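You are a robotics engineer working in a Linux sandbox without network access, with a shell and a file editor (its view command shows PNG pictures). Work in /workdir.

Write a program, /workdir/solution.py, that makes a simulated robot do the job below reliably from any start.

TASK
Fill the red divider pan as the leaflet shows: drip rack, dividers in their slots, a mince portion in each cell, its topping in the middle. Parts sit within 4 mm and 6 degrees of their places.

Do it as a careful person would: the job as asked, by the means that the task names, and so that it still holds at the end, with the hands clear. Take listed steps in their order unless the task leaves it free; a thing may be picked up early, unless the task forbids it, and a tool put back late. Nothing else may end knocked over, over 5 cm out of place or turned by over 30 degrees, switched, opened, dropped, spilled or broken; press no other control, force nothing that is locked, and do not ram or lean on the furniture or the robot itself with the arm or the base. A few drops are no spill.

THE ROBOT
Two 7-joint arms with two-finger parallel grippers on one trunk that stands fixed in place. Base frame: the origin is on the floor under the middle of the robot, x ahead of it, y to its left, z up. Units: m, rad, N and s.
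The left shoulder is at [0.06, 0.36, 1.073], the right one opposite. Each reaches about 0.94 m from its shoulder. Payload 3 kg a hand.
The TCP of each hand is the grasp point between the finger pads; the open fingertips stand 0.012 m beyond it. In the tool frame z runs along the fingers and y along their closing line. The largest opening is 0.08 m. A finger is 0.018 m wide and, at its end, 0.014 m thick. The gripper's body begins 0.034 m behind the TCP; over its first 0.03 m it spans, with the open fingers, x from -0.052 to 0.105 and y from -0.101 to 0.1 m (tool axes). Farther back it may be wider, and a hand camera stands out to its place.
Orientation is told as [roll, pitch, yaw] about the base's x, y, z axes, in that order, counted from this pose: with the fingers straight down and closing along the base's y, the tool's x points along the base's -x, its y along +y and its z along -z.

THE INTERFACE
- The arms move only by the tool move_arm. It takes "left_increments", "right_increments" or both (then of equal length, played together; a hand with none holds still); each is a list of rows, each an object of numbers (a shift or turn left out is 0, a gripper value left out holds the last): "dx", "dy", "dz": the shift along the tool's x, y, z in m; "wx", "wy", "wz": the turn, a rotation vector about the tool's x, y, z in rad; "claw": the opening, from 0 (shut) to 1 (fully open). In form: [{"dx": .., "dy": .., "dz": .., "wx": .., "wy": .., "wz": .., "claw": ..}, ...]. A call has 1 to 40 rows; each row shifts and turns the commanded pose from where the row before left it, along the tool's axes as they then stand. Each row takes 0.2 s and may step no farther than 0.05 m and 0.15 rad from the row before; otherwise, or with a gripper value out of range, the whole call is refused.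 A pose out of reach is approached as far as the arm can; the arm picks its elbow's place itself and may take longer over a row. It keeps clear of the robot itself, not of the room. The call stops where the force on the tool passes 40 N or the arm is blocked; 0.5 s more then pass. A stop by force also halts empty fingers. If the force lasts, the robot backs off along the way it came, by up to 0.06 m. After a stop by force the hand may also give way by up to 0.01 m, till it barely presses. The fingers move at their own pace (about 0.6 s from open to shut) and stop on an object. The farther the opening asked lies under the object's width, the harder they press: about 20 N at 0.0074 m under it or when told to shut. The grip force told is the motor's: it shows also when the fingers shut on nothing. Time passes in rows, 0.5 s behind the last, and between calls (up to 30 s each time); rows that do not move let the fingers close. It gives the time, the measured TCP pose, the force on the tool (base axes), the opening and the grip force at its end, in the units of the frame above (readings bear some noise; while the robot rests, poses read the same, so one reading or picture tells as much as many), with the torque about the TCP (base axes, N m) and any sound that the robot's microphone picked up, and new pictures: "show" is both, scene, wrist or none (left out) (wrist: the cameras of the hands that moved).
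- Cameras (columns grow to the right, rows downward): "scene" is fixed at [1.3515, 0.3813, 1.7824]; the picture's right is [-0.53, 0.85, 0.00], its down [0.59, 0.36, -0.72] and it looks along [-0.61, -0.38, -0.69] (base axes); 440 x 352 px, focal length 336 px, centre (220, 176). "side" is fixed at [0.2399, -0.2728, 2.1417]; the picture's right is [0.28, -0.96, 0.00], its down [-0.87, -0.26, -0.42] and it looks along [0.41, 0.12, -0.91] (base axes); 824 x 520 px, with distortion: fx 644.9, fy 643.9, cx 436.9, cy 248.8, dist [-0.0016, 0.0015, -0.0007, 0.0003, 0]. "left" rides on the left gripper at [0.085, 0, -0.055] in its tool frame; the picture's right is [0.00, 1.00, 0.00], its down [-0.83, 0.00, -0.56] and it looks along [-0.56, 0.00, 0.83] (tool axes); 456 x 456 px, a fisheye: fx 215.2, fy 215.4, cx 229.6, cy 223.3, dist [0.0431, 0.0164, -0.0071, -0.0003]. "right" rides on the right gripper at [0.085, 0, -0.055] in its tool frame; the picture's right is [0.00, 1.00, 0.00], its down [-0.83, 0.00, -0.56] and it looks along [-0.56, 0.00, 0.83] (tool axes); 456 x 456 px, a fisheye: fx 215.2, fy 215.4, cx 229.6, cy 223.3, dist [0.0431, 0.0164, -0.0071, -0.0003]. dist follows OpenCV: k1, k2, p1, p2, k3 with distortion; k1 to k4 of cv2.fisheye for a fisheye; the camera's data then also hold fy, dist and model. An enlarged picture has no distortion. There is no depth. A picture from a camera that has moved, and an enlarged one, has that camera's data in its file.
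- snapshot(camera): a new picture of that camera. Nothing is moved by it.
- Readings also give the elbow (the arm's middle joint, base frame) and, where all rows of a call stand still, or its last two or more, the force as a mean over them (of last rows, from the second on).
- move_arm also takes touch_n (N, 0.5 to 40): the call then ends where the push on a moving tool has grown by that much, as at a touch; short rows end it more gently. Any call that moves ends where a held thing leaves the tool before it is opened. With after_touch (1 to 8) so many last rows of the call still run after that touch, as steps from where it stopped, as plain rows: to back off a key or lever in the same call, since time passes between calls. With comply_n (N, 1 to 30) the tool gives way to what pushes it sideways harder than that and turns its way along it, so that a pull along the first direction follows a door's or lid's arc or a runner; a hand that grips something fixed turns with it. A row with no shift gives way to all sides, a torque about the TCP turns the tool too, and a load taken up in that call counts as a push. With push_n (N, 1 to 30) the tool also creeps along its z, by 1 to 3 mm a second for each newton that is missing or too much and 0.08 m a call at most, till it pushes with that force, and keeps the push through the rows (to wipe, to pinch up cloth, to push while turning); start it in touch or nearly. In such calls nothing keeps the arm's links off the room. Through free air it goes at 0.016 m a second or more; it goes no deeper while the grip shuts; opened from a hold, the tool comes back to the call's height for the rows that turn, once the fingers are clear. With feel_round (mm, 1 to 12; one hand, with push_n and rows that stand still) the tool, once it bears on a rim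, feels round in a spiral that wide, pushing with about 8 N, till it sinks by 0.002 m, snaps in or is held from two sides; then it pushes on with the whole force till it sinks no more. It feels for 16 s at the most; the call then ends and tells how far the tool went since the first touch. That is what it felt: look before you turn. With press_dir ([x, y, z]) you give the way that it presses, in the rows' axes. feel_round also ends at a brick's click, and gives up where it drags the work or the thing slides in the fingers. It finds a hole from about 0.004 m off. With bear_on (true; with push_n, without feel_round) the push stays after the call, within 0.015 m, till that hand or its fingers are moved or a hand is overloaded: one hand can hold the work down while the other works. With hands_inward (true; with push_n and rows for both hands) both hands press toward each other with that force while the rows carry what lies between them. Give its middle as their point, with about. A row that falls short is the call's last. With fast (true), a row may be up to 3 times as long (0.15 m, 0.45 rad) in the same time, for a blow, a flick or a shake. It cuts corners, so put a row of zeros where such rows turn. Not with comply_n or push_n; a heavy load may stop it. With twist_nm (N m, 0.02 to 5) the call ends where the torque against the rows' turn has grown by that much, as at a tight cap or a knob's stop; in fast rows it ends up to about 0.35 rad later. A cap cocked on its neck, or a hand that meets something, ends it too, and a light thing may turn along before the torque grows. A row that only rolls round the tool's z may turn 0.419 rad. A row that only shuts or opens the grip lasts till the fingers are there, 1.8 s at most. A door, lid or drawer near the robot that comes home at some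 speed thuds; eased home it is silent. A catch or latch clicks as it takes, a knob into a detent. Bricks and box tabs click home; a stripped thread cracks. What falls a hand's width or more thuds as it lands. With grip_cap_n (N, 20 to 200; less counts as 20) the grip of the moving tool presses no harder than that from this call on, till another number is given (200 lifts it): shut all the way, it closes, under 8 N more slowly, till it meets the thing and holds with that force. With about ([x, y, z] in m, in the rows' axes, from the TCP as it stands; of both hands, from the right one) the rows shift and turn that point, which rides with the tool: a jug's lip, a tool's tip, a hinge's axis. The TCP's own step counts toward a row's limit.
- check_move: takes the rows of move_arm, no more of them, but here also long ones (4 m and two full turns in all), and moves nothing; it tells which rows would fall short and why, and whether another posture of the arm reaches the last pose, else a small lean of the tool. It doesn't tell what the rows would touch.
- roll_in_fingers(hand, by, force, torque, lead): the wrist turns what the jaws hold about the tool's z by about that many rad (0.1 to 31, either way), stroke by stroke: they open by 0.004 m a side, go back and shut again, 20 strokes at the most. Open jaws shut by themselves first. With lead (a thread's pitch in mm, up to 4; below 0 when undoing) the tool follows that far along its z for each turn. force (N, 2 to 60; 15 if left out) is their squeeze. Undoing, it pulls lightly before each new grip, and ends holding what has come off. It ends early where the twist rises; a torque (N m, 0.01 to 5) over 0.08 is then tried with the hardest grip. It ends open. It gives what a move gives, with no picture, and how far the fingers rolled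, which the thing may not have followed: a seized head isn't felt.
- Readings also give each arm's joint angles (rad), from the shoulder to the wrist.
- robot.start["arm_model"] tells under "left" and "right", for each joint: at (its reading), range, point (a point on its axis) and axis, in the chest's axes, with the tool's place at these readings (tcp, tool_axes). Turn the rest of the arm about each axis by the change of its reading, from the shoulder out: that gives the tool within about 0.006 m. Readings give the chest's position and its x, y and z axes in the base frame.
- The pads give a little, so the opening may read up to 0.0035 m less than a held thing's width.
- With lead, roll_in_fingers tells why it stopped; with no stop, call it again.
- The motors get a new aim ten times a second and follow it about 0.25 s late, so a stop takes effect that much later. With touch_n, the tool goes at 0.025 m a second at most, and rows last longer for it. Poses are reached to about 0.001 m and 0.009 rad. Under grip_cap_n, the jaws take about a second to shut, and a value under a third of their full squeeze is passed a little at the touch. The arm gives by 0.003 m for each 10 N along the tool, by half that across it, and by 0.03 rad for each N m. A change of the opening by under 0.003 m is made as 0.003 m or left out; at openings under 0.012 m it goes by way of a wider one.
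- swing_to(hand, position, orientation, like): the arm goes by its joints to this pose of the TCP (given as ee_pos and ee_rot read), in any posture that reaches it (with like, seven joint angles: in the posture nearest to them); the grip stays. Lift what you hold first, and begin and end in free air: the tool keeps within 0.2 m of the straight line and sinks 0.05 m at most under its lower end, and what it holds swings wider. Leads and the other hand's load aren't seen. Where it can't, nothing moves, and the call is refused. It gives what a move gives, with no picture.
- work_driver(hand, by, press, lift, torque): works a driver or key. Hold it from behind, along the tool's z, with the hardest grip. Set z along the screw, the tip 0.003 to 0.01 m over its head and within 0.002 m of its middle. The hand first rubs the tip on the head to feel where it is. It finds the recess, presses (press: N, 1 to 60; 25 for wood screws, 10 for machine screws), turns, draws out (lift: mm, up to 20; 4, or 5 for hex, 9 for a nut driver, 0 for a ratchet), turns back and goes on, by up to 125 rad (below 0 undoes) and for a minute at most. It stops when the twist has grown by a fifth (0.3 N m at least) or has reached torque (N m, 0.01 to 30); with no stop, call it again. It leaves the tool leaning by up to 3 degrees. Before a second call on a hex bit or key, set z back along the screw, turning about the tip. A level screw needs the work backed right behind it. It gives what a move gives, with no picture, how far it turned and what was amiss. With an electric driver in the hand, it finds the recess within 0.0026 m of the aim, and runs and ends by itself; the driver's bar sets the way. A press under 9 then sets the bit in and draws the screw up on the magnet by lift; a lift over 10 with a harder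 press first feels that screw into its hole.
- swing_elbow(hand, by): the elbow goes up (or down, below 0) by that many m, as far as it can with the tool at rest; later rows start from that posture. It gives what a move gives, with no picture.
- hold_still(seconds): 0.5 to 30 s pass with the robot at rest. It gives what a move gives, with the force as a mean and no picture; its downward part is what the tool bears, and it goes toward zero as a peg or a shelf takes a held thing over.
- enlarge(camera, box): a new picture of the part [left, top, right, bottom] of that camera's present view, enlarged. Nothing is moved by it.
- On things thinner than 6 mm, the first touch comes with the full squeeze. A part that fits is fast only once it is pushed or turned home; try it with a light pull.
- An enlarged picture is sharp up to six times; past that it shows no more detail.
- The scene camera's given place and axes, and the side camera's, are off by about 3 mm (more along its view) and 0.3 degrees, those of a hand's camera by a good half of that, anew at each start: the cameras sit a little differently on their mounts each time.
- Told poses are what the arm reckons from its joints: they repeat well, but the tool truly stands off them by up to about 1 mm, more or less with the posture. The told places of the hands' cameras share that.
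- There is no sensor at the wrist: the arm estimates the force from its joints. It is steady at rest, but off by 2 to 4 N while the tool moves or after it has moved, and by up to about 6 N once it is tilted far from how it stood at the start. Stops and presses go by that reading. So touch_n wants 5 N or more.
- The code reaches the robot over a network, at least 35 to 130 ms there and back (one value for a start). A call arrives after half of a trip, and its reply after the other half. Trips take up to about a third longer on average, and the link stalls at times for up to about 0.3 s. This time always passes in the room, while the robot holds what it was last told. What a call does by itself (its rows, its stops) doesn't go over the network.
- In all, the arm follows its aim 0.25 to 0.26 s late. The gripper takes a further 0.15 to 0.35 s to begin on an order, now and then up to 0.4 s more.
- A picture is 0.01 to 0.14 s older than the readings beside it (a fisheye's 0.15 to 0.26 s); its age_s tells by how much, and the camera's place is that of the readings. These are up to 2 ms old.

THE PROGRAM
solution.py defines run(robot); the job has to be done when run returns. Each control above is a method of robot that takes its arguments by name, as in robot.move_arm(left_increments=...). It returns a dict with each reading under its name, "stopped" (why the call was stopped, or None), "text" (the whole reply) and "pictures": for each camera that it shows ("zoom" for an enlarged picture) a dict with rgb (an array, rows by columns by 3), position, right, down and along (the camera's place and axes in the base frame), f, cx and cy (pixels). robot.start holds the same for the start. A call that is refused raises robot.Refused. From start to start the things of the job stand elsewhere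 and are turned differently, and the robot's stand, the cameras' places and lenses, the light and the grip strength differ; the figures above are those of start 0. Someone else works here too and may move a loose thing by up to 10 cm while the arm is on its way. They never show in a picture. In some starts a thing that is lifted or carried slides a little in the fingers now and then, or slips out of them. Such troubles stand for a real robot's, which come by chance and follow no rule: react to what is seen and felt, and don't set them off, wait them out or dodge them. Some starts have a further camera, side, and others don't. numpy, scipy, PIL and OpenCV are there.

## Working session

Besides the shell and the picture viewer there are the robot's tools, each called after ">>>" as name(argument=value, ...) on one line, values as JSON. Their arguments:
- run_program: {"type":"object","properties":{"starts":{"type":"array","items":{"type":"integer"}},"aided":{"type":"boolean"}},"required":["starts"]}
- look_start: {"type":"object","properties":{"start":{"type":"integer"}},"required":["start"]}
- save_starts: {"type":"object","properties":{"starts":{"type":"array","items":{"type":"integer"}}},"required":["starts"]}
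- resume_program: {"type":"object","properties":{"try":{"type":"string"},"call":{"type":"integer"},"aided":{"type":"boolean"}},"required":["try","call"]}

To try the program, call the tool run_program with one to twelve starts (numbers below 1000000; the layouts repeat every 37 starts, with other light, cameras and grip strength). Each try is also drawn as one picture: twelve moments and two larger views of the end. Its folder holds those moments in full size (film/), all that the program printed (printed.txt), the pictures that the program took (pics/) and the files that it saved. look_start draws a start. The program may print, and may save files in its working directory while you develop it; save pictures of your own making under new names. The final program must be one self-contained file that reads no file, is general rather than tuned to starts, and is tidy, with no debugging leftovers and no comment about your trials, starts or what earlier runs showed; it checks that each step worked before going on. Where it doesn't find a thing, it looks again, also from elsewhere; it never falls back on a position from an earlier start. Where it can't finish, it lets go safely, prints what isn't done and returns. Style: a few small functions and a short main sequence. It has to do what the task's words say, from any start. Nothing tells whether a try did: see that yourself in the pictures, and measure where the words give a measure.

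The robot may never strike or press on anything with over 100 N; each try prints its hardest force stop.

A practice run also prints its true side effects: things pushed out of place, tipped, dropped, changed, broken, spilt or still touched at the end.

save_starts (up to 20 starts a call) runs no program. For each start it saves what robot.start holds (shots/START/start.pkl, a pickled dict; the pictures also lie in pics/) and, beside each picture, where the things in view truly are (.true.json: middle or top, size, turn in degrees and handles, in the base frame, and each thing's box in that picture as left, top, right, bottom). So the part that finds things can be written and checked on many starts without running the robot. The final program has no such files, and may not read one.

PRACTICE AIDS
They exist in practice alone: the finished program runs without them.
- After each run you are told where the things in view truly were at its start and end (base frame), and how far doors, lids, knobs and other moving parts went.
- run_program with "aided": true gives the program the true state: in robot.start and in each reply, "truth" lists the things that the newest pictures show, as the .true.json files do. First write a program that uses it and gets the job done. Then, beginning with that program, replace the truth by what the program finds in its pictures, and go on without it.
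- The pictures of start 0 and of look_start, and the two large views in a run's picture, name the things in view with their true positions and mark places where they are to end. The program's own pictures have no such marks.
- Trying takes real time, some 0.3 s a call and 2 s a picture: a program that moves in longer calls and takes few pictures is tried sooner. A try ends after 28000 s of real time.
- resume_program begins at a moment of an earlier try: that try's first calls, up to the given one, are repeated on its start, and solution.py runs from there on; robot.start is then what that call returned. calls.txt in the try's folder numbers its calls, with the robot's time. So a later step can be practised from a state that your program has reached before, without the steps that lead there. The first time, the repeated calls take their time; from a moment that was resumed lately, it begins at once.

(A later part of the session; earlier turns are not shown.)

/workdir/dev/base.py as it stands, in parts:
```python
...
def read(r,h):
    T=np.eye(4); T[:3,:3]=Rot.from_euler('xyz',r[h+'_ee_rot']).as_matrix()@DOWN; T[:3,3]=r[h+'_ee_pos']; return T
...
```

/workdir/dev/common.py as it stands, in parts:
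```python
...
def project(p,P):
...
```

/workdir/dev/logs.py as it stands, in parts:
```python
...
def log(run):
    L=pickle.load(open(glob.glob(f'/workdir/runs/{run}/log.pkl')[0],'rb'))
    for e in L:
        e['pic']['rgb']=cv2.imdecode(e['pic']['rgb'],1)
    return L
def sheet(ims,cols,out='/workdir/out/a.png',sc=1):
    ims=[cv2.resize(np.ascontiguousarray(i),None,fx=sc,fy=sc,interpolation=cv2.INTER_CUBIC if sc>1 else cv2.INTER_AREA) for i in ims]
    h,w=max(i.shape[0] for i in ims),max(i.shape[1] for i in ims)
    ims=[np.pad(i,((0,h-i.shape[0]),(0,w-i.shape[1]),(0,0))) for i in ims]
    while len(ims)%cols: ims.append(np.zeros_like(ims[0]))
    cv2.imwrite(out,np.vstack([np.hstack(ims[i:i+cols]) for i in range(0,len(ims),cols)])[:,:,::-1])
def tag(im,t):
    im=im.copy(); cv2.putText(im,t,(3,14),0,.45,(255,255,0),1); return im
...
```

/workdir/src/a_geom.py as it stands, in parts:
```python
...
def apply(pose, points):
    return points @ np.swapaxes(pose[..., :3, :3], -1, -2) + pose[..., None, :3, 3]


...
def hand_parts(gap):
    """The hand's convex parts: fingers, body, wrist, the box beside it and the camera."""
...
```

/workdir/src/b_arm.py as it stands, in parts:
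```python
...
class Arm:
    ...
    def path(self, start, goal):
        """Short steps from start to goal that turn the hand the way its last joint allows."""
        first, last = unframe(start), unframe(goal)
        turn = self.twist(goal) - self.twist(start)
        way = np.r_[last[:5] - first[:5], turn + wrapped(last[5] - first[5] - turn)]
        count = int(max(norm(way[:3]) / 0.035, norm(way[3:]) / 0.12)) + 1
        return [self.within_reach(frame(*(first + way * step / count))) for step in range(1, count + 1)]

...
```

```bash
cd /workdir && cat src/e_job.py dev/aid1.py dev/aidlib.py dev/logs.py dev/common.py
```

```text
# ---------------------------------------------------------------- the job

class Kitchen:
    def __init__(self, robot):
        self.arms = [Arm(robot, "left", 1), Arm(robot, "right", -1)]
        self.board, self.pan, self.things, self.placed = None, None, [], []

    def relief(self, without=None):
        return Relief(self.board, [thing for thing in self.things if thing is not without])

    def travel(self, arm, pose, height=0.15, **options):
        """Go up, across and down to the pose, with the other arm out of the way."""
        for other in self.arms:
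            if other is not arm:
                self.park(other)
        over = [raised(end, max(BOARD + height - end[2, 3], 0)) for end in (arm.pose, pose)]
        near = norm(pose[:2, 3] - arm.pose[:2, 3]) < 0.03 and abs(arm.twist(pose) - arm.twist(arm.pose)) < 0.3
        return arm.move(pose, **options) if near else arm.move(*over, pose, **options)

    def park(self, arm):
        home = frame(0.42, 0.4 * arm.side, 1.2)
        if norm(arm.pose[:3, 3] - home[:3, 3]) > 0.02:
            arm.move(raised(arm.pose, max(BOARD + 0.17 - arm.pose[2, 3], 0)), home)

    def choose_grip(self, thing, goal, arms):
        relief = self.relief(thing)
        cost, poses, gaps = ways_to_take(arms, thing.kind, thing.pose, relief)
        cost = cost + ways_to_put(arms, thing.kind, goal, relief)[0]
        best = np.unravel_index(cost.argmin(), cost.shape)
        note("grip", thing.kind, arms[best[0]].name, round(cost[best], 1), unframe(poses[best])[3:].round(2), gaps[best].round(3))
        return arms[best[0]], holds(thing.kind)[best[1]], poses[best], gaps[best]

    def take(self, thing, goal):
        """Look at the thing twice on the way down, grip it and lift it. Gives the arm and its hold, or None."""
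        arm, hold, grip, gap = self.choose_grip(thing, goal, self.arms)
        self.travel(arm, raised(grip, 0.09), gap=gap)
        views = [self.view(arm, "hover", thing)]
        before = thing.pose
        if not self.measure(thing, views) or norm(thing.pose[:3, 3] - before[:3, 3]) > 0.015:
            return None
        arm, hold, grip, gap = self.choose_grip(thing, goal, [arm])
        self.travel(arm, raised(grip, 0.035), gap=gap)
        views.append(self.view(arm, "pre", thing))
        before = thing.pose
        if not self.measure(thing, views) or norm(thing.pose[:3, 3] - before[:3, 3]) > 0.015:
            return None
        grip = thing.pose @ inv(before) @ grip
        up = frame(*thing.pose[:3, 2] * 0.025) @ grip
        arm.move(up)
        if arm.move(grip, touch_n=8):
            width = GRIPS[thing.kind][0]
            arm.fingers(width - 0.0025 if width > 0.02 else 0)
            note("closed", arm.gap, arm.squeeze)
            if abs(arm.gap - width) < 0.005 and arm.squeeze > 1:
                hold = inv(thing.pose) @ arm.pose if norm((inv(thing.pose) @ grip)[:3, 1]) < 0 else hold
                if arm.move(up, raised(grip, 0.06)):
                    return arm, hold
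        note("take failed", str(arm.reading["stopped"])[:110], arm.gap, arm.squeeze)
        arm.fingers(gap)
        arm.move(raised(arm.pose, 0.06))
        return None

    def put(self, arm, thing, hold, goal):
        """Carry the thing to goal(), lower it under the camera's eye and let it go there."""
        relief, held = self.relief(thing), True
        for clearance in (0.097, 0.07):
            _, poses, gaps = ways_to_put([arm], thing.kind, goal(), relief, hold[None])
            release = poses[0, 0]
            over = raised(release, max(BOARD + clearance - (release @ inv(hold))[2, 3], 0.008))
            held = self.travel(arm, over, 0.11 + hold[2, 3], **({"touch_n": 6} if clearance < 0.09 else {}))
            if not held:
                note("STOP", clearance, arm.reading["stopped"][:110], arm.pose[:3, 3])
            view = self.view(arm, f"held{clearance}", thing)
            hold = self.measure_held(arm, thing, hold, view) if held else None
            if hold is None:
                note("lost", arm.reading["stopped"], arm.gap, arm.squeeze)
                break
        else:
            release = ways_to_put([arm], thing.kind, goal(), relief, hold[None])[1][0, 0]
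            arm.move(frame(*release[:2, 3], arm.pose[2, 3]) @ frame(*-release[:3, 3]) @ release)
            arm.move(release, touch_n=6)
            note("down", thing.kind, "short", round((arm.pose[2, 3] - release[2, 3]) / MM, 1), "drop",
                 round(((release @ inv(hold))[2, 3] - goal()[2, 3]) / MM), str(arm.reading["stopped"])[30:80])
        if hold is None:
            arm.fingers(gaps[0, 0])
            self.view(arm, "lost", thing)
            return False
        arm.fingers(gaps[0, 0])
        arm.move(raised(arm.pose, 0.015), touch_n=6)
        arm.move(raised(arm.pose, 0.05))
        thing.pose = goal()
        return self.measure(thing, [self.view(arm, "after", thing)])

    def fill(self, kind, cell, height):
        """Bring a thing of this kind to its place in the pan; True once it is seen to sit there."""
        def goal():
            return self.pan.pose @ frame(0, cell * PITCH, height)

        for _ in range(4):
            loose = [thing for thing in self.things if thing.kind == kind and thing not in self.placed]
            if not loose:
                return False
            thing = min(loose, key=lambda thing: ways_to_take(self.arms, kind, thing.pose, self.relief(thing), False)[0].min())
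            cost, stop = route(self.arms, kind, thing.pose, goal(), self.relief(thing))
            if cost > 100:
                note("no route", kind, cost)
                return False
            direct = np.allclose(stop, goal())
            taken = self.take(thing, stop)
            if taken:
                if not self.put(*taken[:1], thing, taken[1], goal if direct else lambda: stop):
                    pass
                elif direct:
                    off = unframe(inv(goal()) @ thing.pose)
                    note("PUT", kind, cell, (off[:3] / MM).round(1), np.degrees([*off[3:5], wrapped(off[5], np.pi)]).round(), "t", taken[0].reading["time_s"])
                    if norm(off[:3]) < 0.02:
                        self.placed.append(thing)
                        return True
                else:
                    continue
            self.survey()
        return False


STEPS = ([("rack", 0, 0.004)] + [("divider", slot, 0.013) for slot in (-1, 0, 1)]
         + [("mince", cell, 0.013) for cell in (1.5, 0.5, -0.5, -1.5)]
         + [(name, 1.5 - index, 0.0545) for index, name in enumerate(TOPPINGS)])


import pickle
LOG = []
def note(*a): print(*a, file=open("notes.txt", "a"))
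def things_of(r):
    t = r['truth']
    return t['things'] if isinstance(t, dict) else t


class Aided(Kitchen):
    def view(self, arm, label, thing=None):
        p = arm.picture(); T = things_of(arm.reading)
        LOG.append(dict(label=label, kind=thing and thing.kind, guess=thing and thing.pose, pic=dict(p, rgb=cv2.imencode('.png', p['rgb'])[1]), truth=T, arm=arm.name, pose=arm.pose, gap=arm.gap,
                        things=[(t.kind, t.pose) for t in self.things], board=self.board))
        return T

    def survey(self):
        if self.board is None:
            self.board = true_board(things_of(self.arms[0].robot.start))
        T = []
        for arm in self.arms:
            self.travel(arm, self.board @ frame(-.02, .21 * arm.side, .25), gap=.08)
            T += [t for t in self.view(arm, 'survey') if t['name'] in NAMES and not any(t['centre'] == u['centre'] for u in T)]
        new = [Thing(NAMES[t['name']], true_pose(t, self.board)) for t in T]
        new = [t for t in new if not any(p.kind == t.kind and norm(p.pose[:3, 3] - t.pose[:3, 3]) < .02 for p in self.placed)]
        for t in new:
            if self.things and min([norm(t.pose[:3, 3] - u.pose[:3, 3]) for u in self.things if u.kind == t.kind] + [1]) > .004:
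                note('NOW', t.kind, ((t.pose[:3, 3] - self.board[:3, 3]) / MM).round(), np.degrees(unframe(t.pose)[3:]).round())
        self.things = new + self.placed
        self.pan = [t for t in self.things if t.kind == 'pan'][0]

    def measure(self, thing, views):
        c = [true_pose(t, self.board) for t in views[-1] if NAMES.get(t['name']) == thing.kind]
        if not c: return False
        P = min(c, key=lambda P: norm(P[:3, 3] - thing.pose[:3, 3]))
        M = turns("mince" if thing.kind == "pan" else thing.kind); P = max(P @ M, key=lambda Q: np.trace(Q[:3, :3].T @ thing.pose[:3, :3]))
        d = norm(P[:3, 3] - thing.pose[:3, 3])
        if d > .008: note('MOVED', thing.kind, ((P - thing.pose)[:3, 3] / MM).round())
        thing.pose = P
        return True

    def measure_held(self, arm, thing, hold, view):
        self.measure(self.pan, [view])
        G = arm.pose @ inv(hold) @ frame(z=HEIGHT.get(thing.kind, .011) / 2)
        c = [t for t in view if NAMES.get(t['name']) == thing.kind]
        t = min(c, key=lambda t: norm(t['centre'] - G[:3, 3])); d = t['centre'] - G[:3, 3]
        if norm(d) > .003 or t['tilt'] > 2: note('SLID', thing.kind, (d / MM).round(1), t['tilt'], arm.gap)
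        return None if norm(d) > .02 else inv(frame(*d) @ arm.pose @ inv(hold)) @ arm.pose


def run(robot):
    kitchen = Aided(robot)
    try:
        kitchen.survey()
        for step in STEPS:
            if not kitchen.fill(*step):
                print('not done', step)
        kitchen.survey()
        note('cpu', __import__('time').process_time())
    finally:
        pickle.dump(LOG, open('log.pkl', 'wb'))


NAMES = {'red divider pan': 'pan', 'drip rack': 'rack', 'pan divider': 'divider', 'mince portion': 'mince', 'onion slice': 'onion',
         'green pepper ring': 'green pepper', 'boiled egg slice': 'egg', 'orange pepper ring': 'orange pepper'}
HEIGHT = dict(pan=.062, rack=.084, divider=.049, mince=.042)


def true_pose(t, board):
    kind = NAMES[t['name']]
    yaw = np.radians(t['yaw']) + (0 if kind == 'divider' else np.pi / 2)
    e = (inv(board) @ [*t['centre'], 1])[:2]
    out = np.array([np.sign(e[0]), 0]) if abs(e[0]) - .11 > abs(e[1]) - .42 else np.array([0, np.sign(e[1])])
    if kind == 'rack':
        out = np.array([-np.sin(yaw), np.cos(yaw)]); out *= np.sign(out[1])
    tilt = np.radians(t['tilt']) * np.array([-out[1], out[0]])
    return frame(*t['centre'], *tilt, wrapped(yaw, np.pi)) @ frame(z=-HEIGHT.get(kind, .011) / 2)


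def true_board(T):
    b = [t for t in T if t['name'] == 'long yellow board']
    if b:
        return frame(*b[0]['centre'][:2], BOARD, yaw=np.radians(b[0]['yaw'] + 90))
    dv = sorted([t['centre'] for t in T if t['name'] == 'pan divider'])
    return frame(dv[0][0] + .085, dv[0][1] - .29, BOARD)
import pickle,glob,cv2,numpy as np
def log(run):
    L=pickle.load(open(glob.glob(f'/workdir/runs/{run}/log.pkl')[0],'rb'))
    for e in L:
        e['pic']['rgb']=cv2.imdecode(e['pic']['rgb'],1)
    return L
def sheet(ims,cols,out='/workdir/out/a.png',sc=1):
    ims=[cv2.resize(np.ascontiguousarray(i),None,fx=sc,fy=sc,interpolation=cv2.INTER_CUBIC if sc>1 else cv2.INTER_AREA) for i in ims]
    h,w=max(i.shape[0] for i in ims),max(i.shape[1] for i in ims)
    ims=[np.pad(i,((0,h-i.shape[0]),(0,w-i.shape[1]),(0,0))) for i in ims]
    while len(ims)%cols: ims.append(np.zeros_like(ims[0]))
    cv2.imwrite(out,np.vstack([np.hstack(ims[i:i+cols]) for i in range(0,len(ims),cols)])[:,:,::-1])
def tag(im,t):
    im=im.copy(); cv2.putText(im,t,(3,14),0,.45,(255,255,0),1); return im
if __name__=='__main__':
    import sys
    L=log(sys.argv[1])
    if len(sys.argv)==2: print(' '.join(f"{i}:{e['label']}-{(e['kind'] or '')[:3]}" for i,e in enumerate(L)))
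    else: sheet([tag(L[int(i)]['pic']['rgb'][30:380],f"{i} {L[int(i)]['label']} {L[int(i)]['kind']}") for i in sys.argv[2:]],4)
import json,glob,pickle,numpy as np,cv2
def truth(s):
    th={}
    out=[]
    for f in sorted(glob.glob(f'/workdir/shots/{s}/pics/*.true.json')):
        for t in json.load(open(f))['things']:
            k=(t['name'],tuple(t['centre']))
            if k not in th: th[k]=t; out.append(t)
    return out
def start(s): return pickle.load(open(f'/workdir/shots/{s}/start.pkl','rb'))
def project(p,P):
    P=np.asarray(P,float); d=P-p['position']
    x,y,z=d@p['right'],d@p['down'],d@p['along']
    fy=p.get('fy',p['f'])
    if p.get('model')=='fisheye':
        r=np.hypot(x,y)+1e-12; th=np.arctan2(r,z); k=p['dist']
        td=th*(1+k[0]*th**2+k[1]*th**4+k[2]*th**6+k[3]*th**8)
        return np.stack([p['cx']+p['f']*td*x/r,p['cy']+fy*td*y/r],-1)
    x,y=x/z,y/z
    if 'dist' in p:
        k1,k2,p1,p2,k3=p['dist']; r2=x*x+y*y; c=1+k1*r2+k2*r2*r2+k3*r2**3
        x,y=x*c+2*p1*x*y+p2*(r2+2*x*x),y*c+p1*(r2+2*y*y)+2*p2*x*y
    return np.stack([p['cx']+p['f']*x,p['cy']+fy*y],-1)
def board(s):
    T=truth(s); b=[t for t in T if t['name']=='long yellow board']
    if b: return np.array(b[0]['centre'])
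    dv=sorted([t['centre'] for t in T if t['name']=='pan divider'])
    return np.array([dv[0][0]+.085,dv[0][1]-.29,.922])
from scipy.spatial.transform import Rotation as Rot
from scipy.optimize import least_squares
def load(run,n):
    f=glob.glob(f'/workdir/runs/{run}*/pics/{n:03d}_*.json'); f=[x for x in f if 'true' not in x][0]
    p=json.load(open(f)); p={k:(np.array(v) if isinstance(v,list) else v) for k,v in p.items()}
    p['rgb']=cv2.imread(f[:-4]+'png')[:,:,::-1].copy(); return p
def corr(p,d):
    A=np.stack([p['right'],p['down'],p['along']],1); q=dict(p)
    q['position']=p['position']+A@d[:3]; B=A@Rot.from_rotvec(d[3:]).as_matrix()
    q['right'],q['down'],q['along']=B.T; return q
def ray(p,uv):
    uv=np.asarray(uv,float)
    x=(uv[...,0]-p['cx'])/p['f']; y=(uv[...,1]-p['cy'])/p.get('fy',p['f'])
    return x[...,None]*p['right']+y[...,None]*p['down']+p['along']
def onz(p,uv,z):
    r=ray(p,uv); return p['position']+r*((z-p['position'][2])/r[...,2])[...,None]
def tri(*obs):
    A=np.zeros((3,3));b=np.zeros(3)
    for p,uv in obs:
        r=ray(p,uv); r/=np.linalg.norm(r); M=np.eye(3)-np.outer(r,r); A+=M; b+=M@p['position']
    X=np.linalg.solve(A,b); return X,[np.round(project(p,X)-uv,1) for p,uv in obs]
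```

View /workdir/start0/pics/000_side.png

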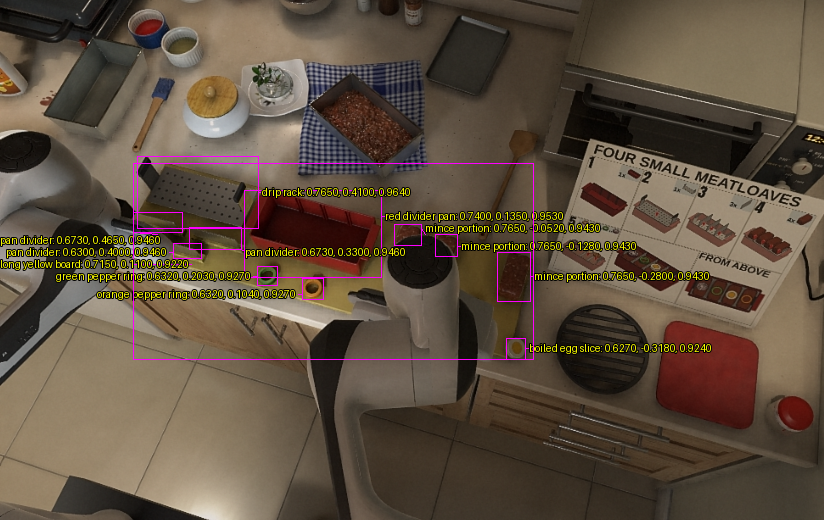

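```bash
cd /workdir && python dev/logs.py 011_start0 && python dev/logs.py 011_start0 0 1 2 3 4 5 6 9 10 11 22 23 24 25 26 45
```

```text
0:survey- 1:survey- 2:hover-rac 3:pre-rac 4:held0.095-rac 5:held0.095-rac 6:held0.068-rac 7:held0.068-rac 8:after-rac 9:hover-div 10:pre-div 11:held0.095-div 12:held0.095-div 13:held0.068-div 14:held0.068-div 15:after-div 16:hover-div 17:pre-div 18:held0.095-div 19:held0.095-div 20:held0.068-div 21:held0.068-div 22:after-div 23:hover-div 24:pre-div 25:held0.095-div 26:held0.095-div 27:held0.068-div 28:held0.068-div 29:after-div 30:hover-min 31:pre-min 32:held0.095-min 33:held0.095-min 34:held0.068-min 35:held0.068-min 36:after-min 37:hover-min 38:pre-min 39:held0.095-min 40:held0.095-min 41:held0.068-min 42:held0.068-min 43:after-min 44:hover-min 45:pre-min 46:held0.095-min 47:held0.095-min 48:held0.068-min 49:held0.068-min 50:after-min 51:hover-min 52:pre-min 53:held0.095-min 54:held0.095-min 55:held0.068-min 56:after-min 57:survey- 58:survey- 59:hover-min 60:pre-min 61:survey- 62:survey- 63:hover-min 64:pre-min 65:survey- 66:survey- 67:hover-min 68:pre-min 69:survey- 70:survey- 71:hover-min 72:pre-min 73:survey- 74:survey- 75:survey- 76:survey-
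```

View /workdir/out/a.png

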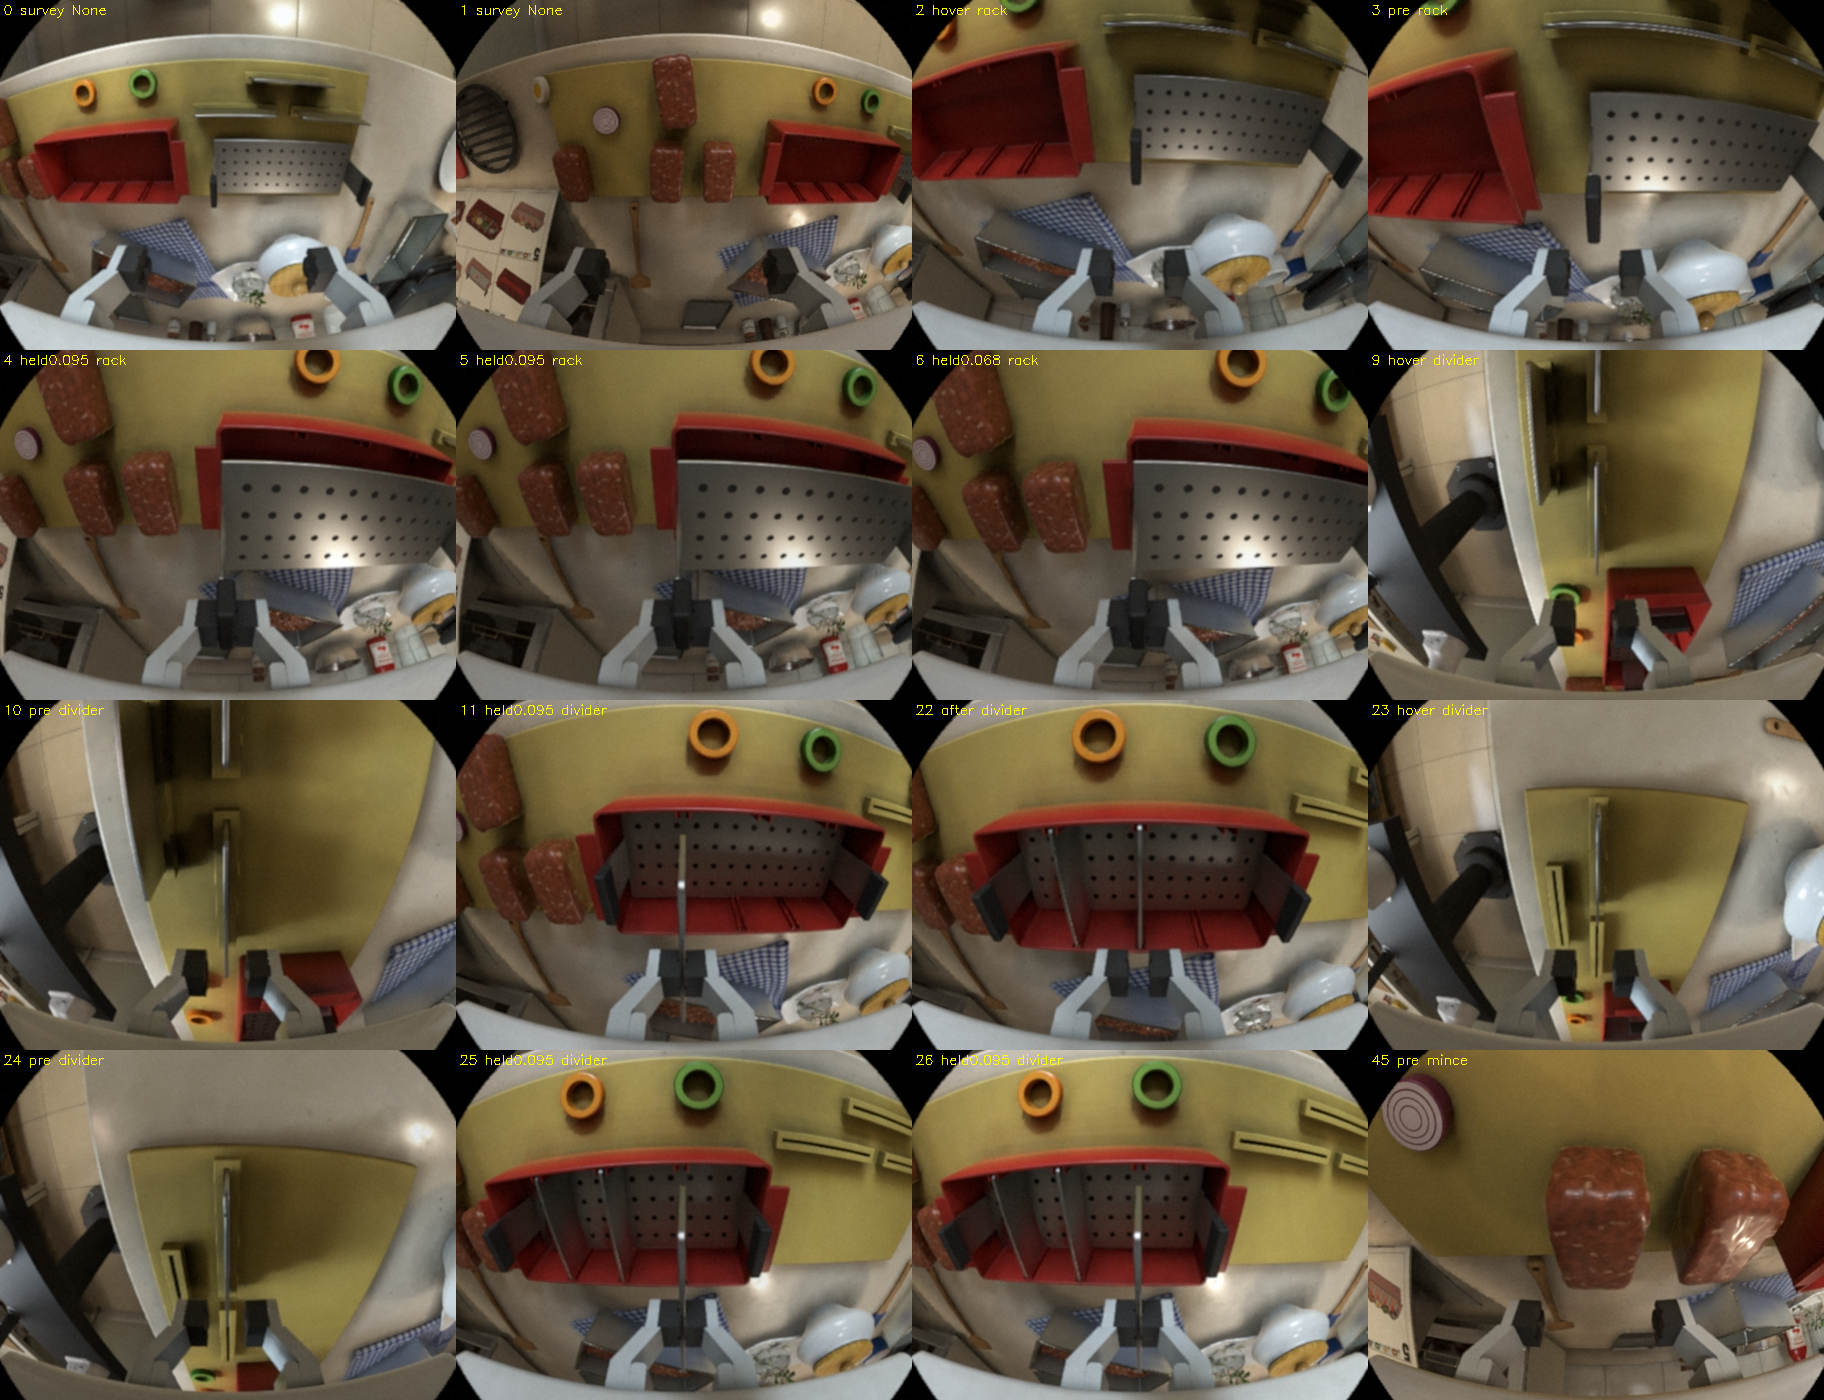

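```bash
cd /workdir && cat > /tmp/v1.py <<'E'
import sys; sys.path.insert(0,'dev')
from logs import *
ims=[]
for r,sel in (('012_start2',None),('012_start14',None),('012_start27',None)):
    L=log(r)
    def f(label,kind,n=0):
        c=[e for e in L if e['label'].startswith(label) and e['kind']==kind]
        return c[min(n,len(c)-1)]
    for e in (f('held0.07','mince',2),f('after','mince',3),f('pre','egg'),f('held0.07','orange pepper')):
        im=e['pic']['rgb'][30:380]
        ims.append(tag(im,r[4:]+' '+e['label']+' '+e['kind']))
    for im in ims[-4:]:
        c=np.log(cv2.GaussianBlur(im.astype(np.float32),(0,0),.7)+8); a=c[...,0]-c[...,1]; b=c[...,2]-c[...,1]
        ims.append(np.clip(np.dstack([(a+.2)*170,(.6-abs(a-.5))*300,(b+.8)*250]),0,255).astype(np.uint8))
sheet(ims,4,sc=.9)
E
python /tmp/v1.py
```

```text
(no output)
```

View /workdir/out/a.png

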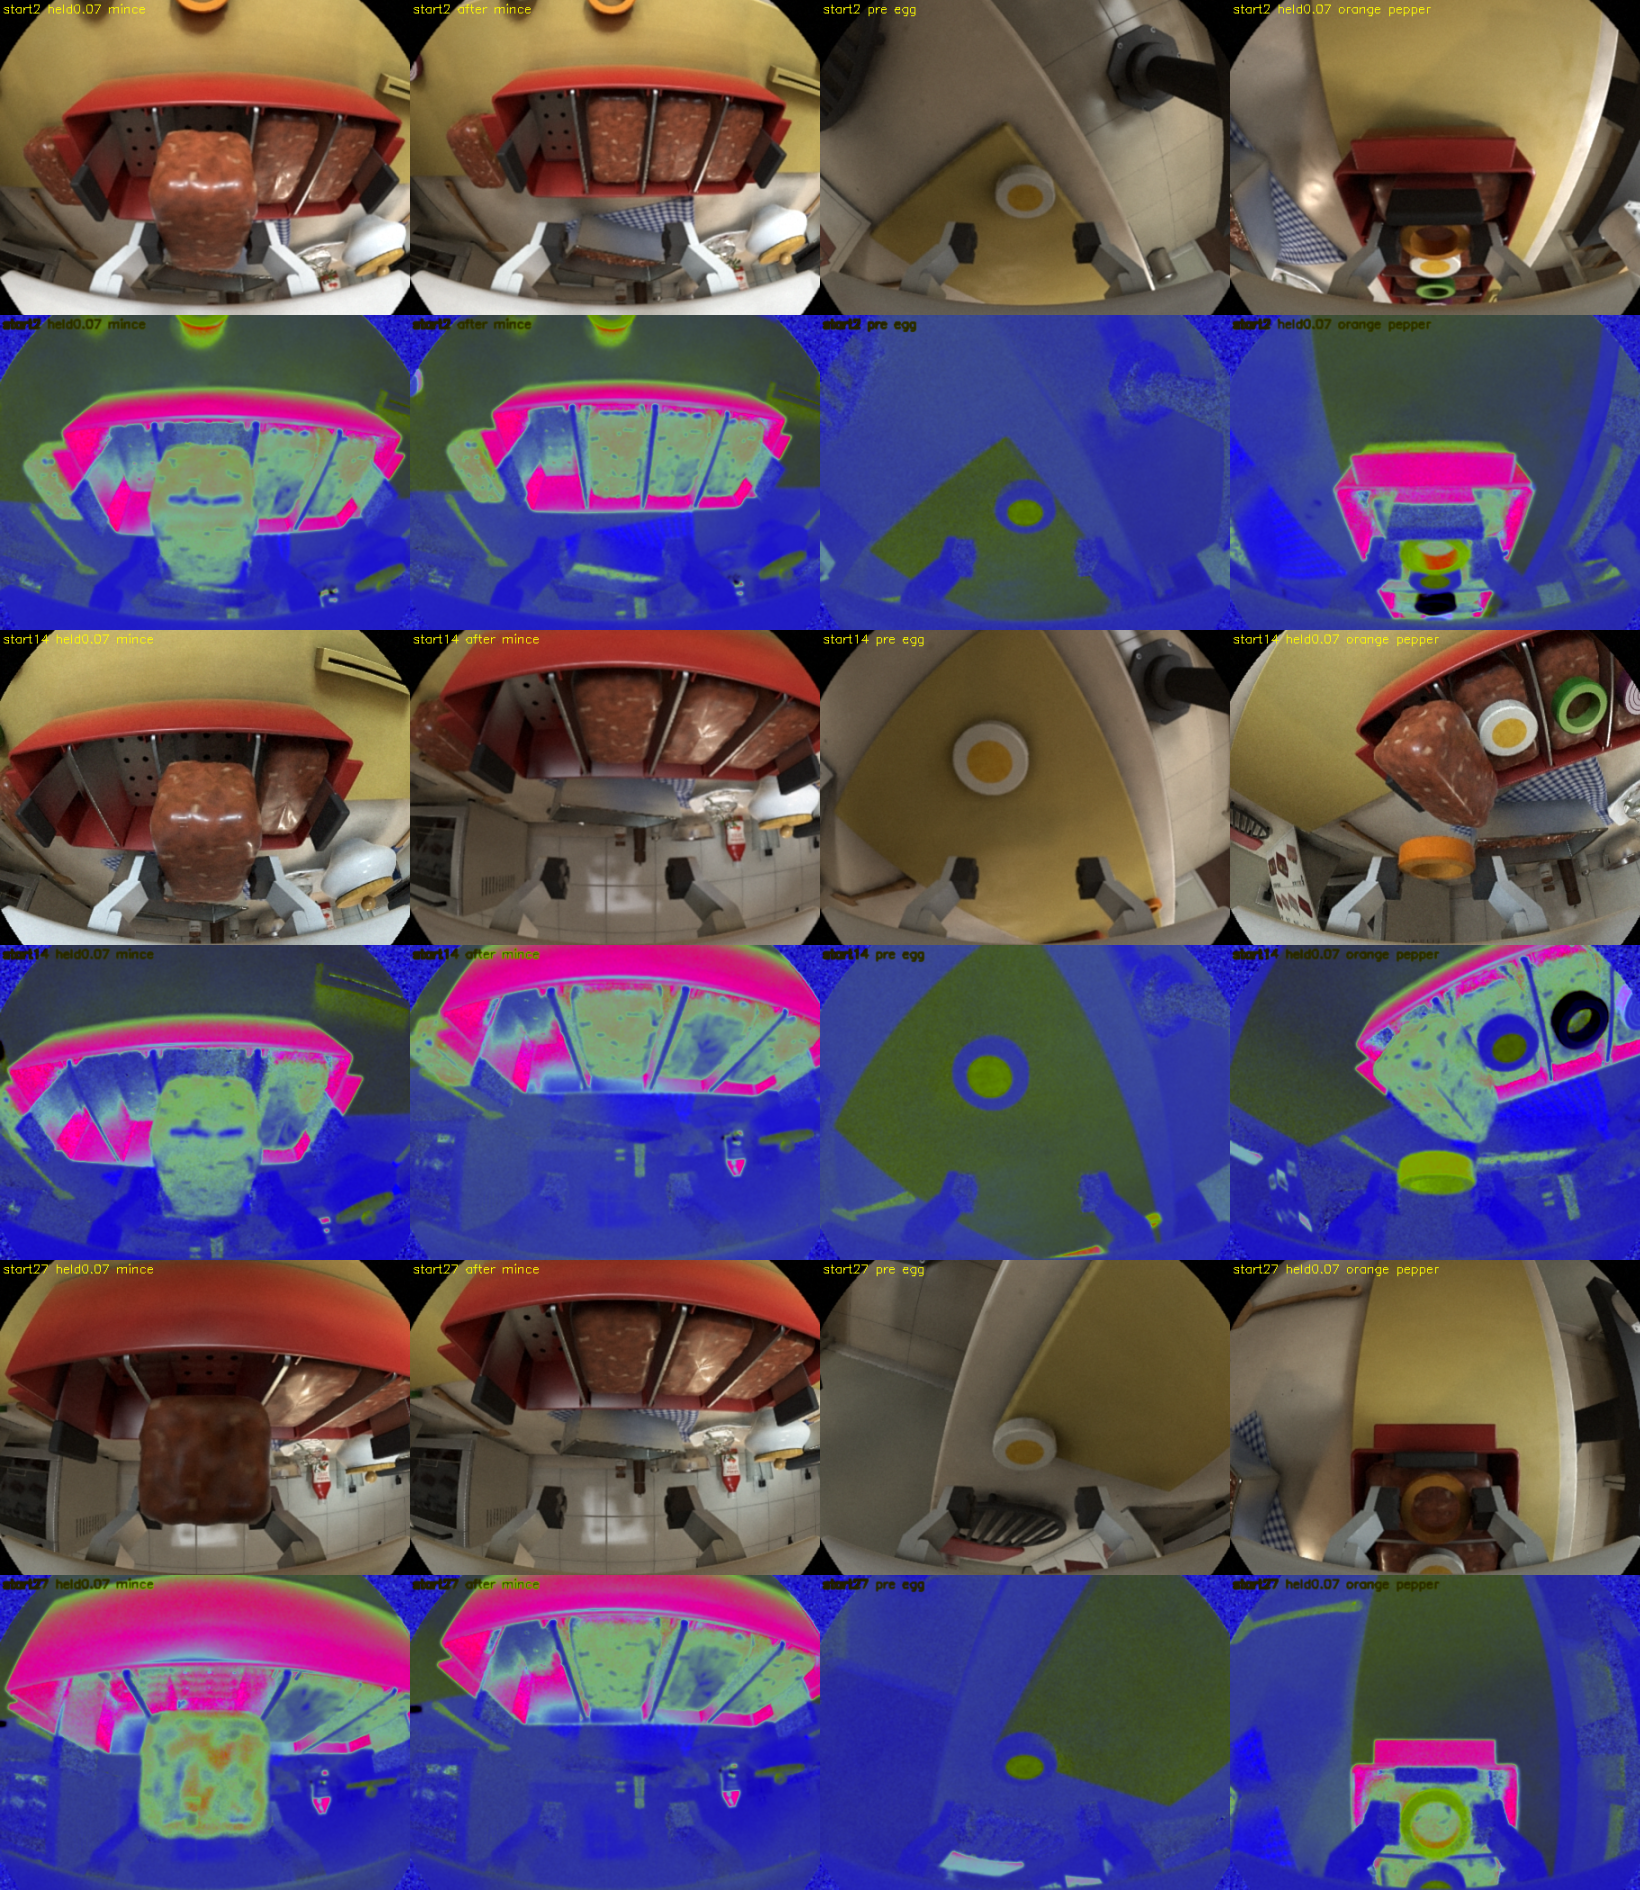

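```bash
cd /workdir && cat > /tmp/v1.py <<'E'
import sys; sys.path.insert(0,'dev')
from logs import *
from common import project
exec(open('src/a_geom.py').read())
ims=[]
for r in ('012_start2','012_start14','012_start27'):
    L=log(r)
    def f(label,kind,n=0):
        c=[e for e in L if e['label'].startswith(label) and e['kind']==kind]
        return c[min(n,len(c)-1)]
    for e,x0 in ((L[0],60),(f('held0.07','divider',1),165)):
        im=cv2.resize(e['pic']['rgb'][240:370,x0:x0+130],None,fx=5,fy=5,interpolation=cv2.INTER_CUBIC)
        im=(255*(im/255.)**.6).astype(np.uint8)
        if r=='012_start2':
          for part in hand_parts(e['gap'])[:5]:
            uv=(project(e['pic'],apply(e['pose'],part))-(x0,240))*5
            for p in uv: cv2.circle(im,tuple(np.int32(p)),3,(0,255,0),-1)
        ims.append(im)
sheet(ims[::2]+ims[1::2],3,sc=.8)
print(L[0]['pic'].keys())
E
python /tmp/v1.py; ls runs; ls runs/005*/pics | head -40
```

```text
dict_keys(['position', 'right', 'down', 'along', 'f', 'cx', 'cy', 'fy', 'dist', 'model', 'age_s', 'rgb'])
002_start1
004_start0
005_start0
006_start0
007_start0
008_start15
009_start0
010_start0
011_start0
011_start1
011_start3
012_start12
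012_start14
012_start15
012_start17
012_start2
012_start21
012_start27
012_start31
012_start36
012_start4
012_start7
012_start9
013_start12
000_left.json
000_left.png
000_right.json
000_right.png
000_scene.json
000_scene.png
000_side.json
000_side.png
002_zoom.json
002_zoom.png
005_zoom.json
005_zoom.png
006_zoom.json
006_zoom.png
008_zoom.json
008_zoom.png
014_zoom.json
014_zoom.png
018_zoom.json
018_zoom.png
022_zoom.json
022_zoom.png
023_zoom.json
023_zoom.png
028_zoom.json
028_zoom.png
029_zoom.json
029_zoom.png
033_zoom.json
033_zoom.png
035_zoom.json
035_zoom.png
036_zoom.json
036_zoom.png
037_zoom.json
037_zoom.png
040_zoom.json
040_zoom.png
041_zoom.json
041_zoom.png
```

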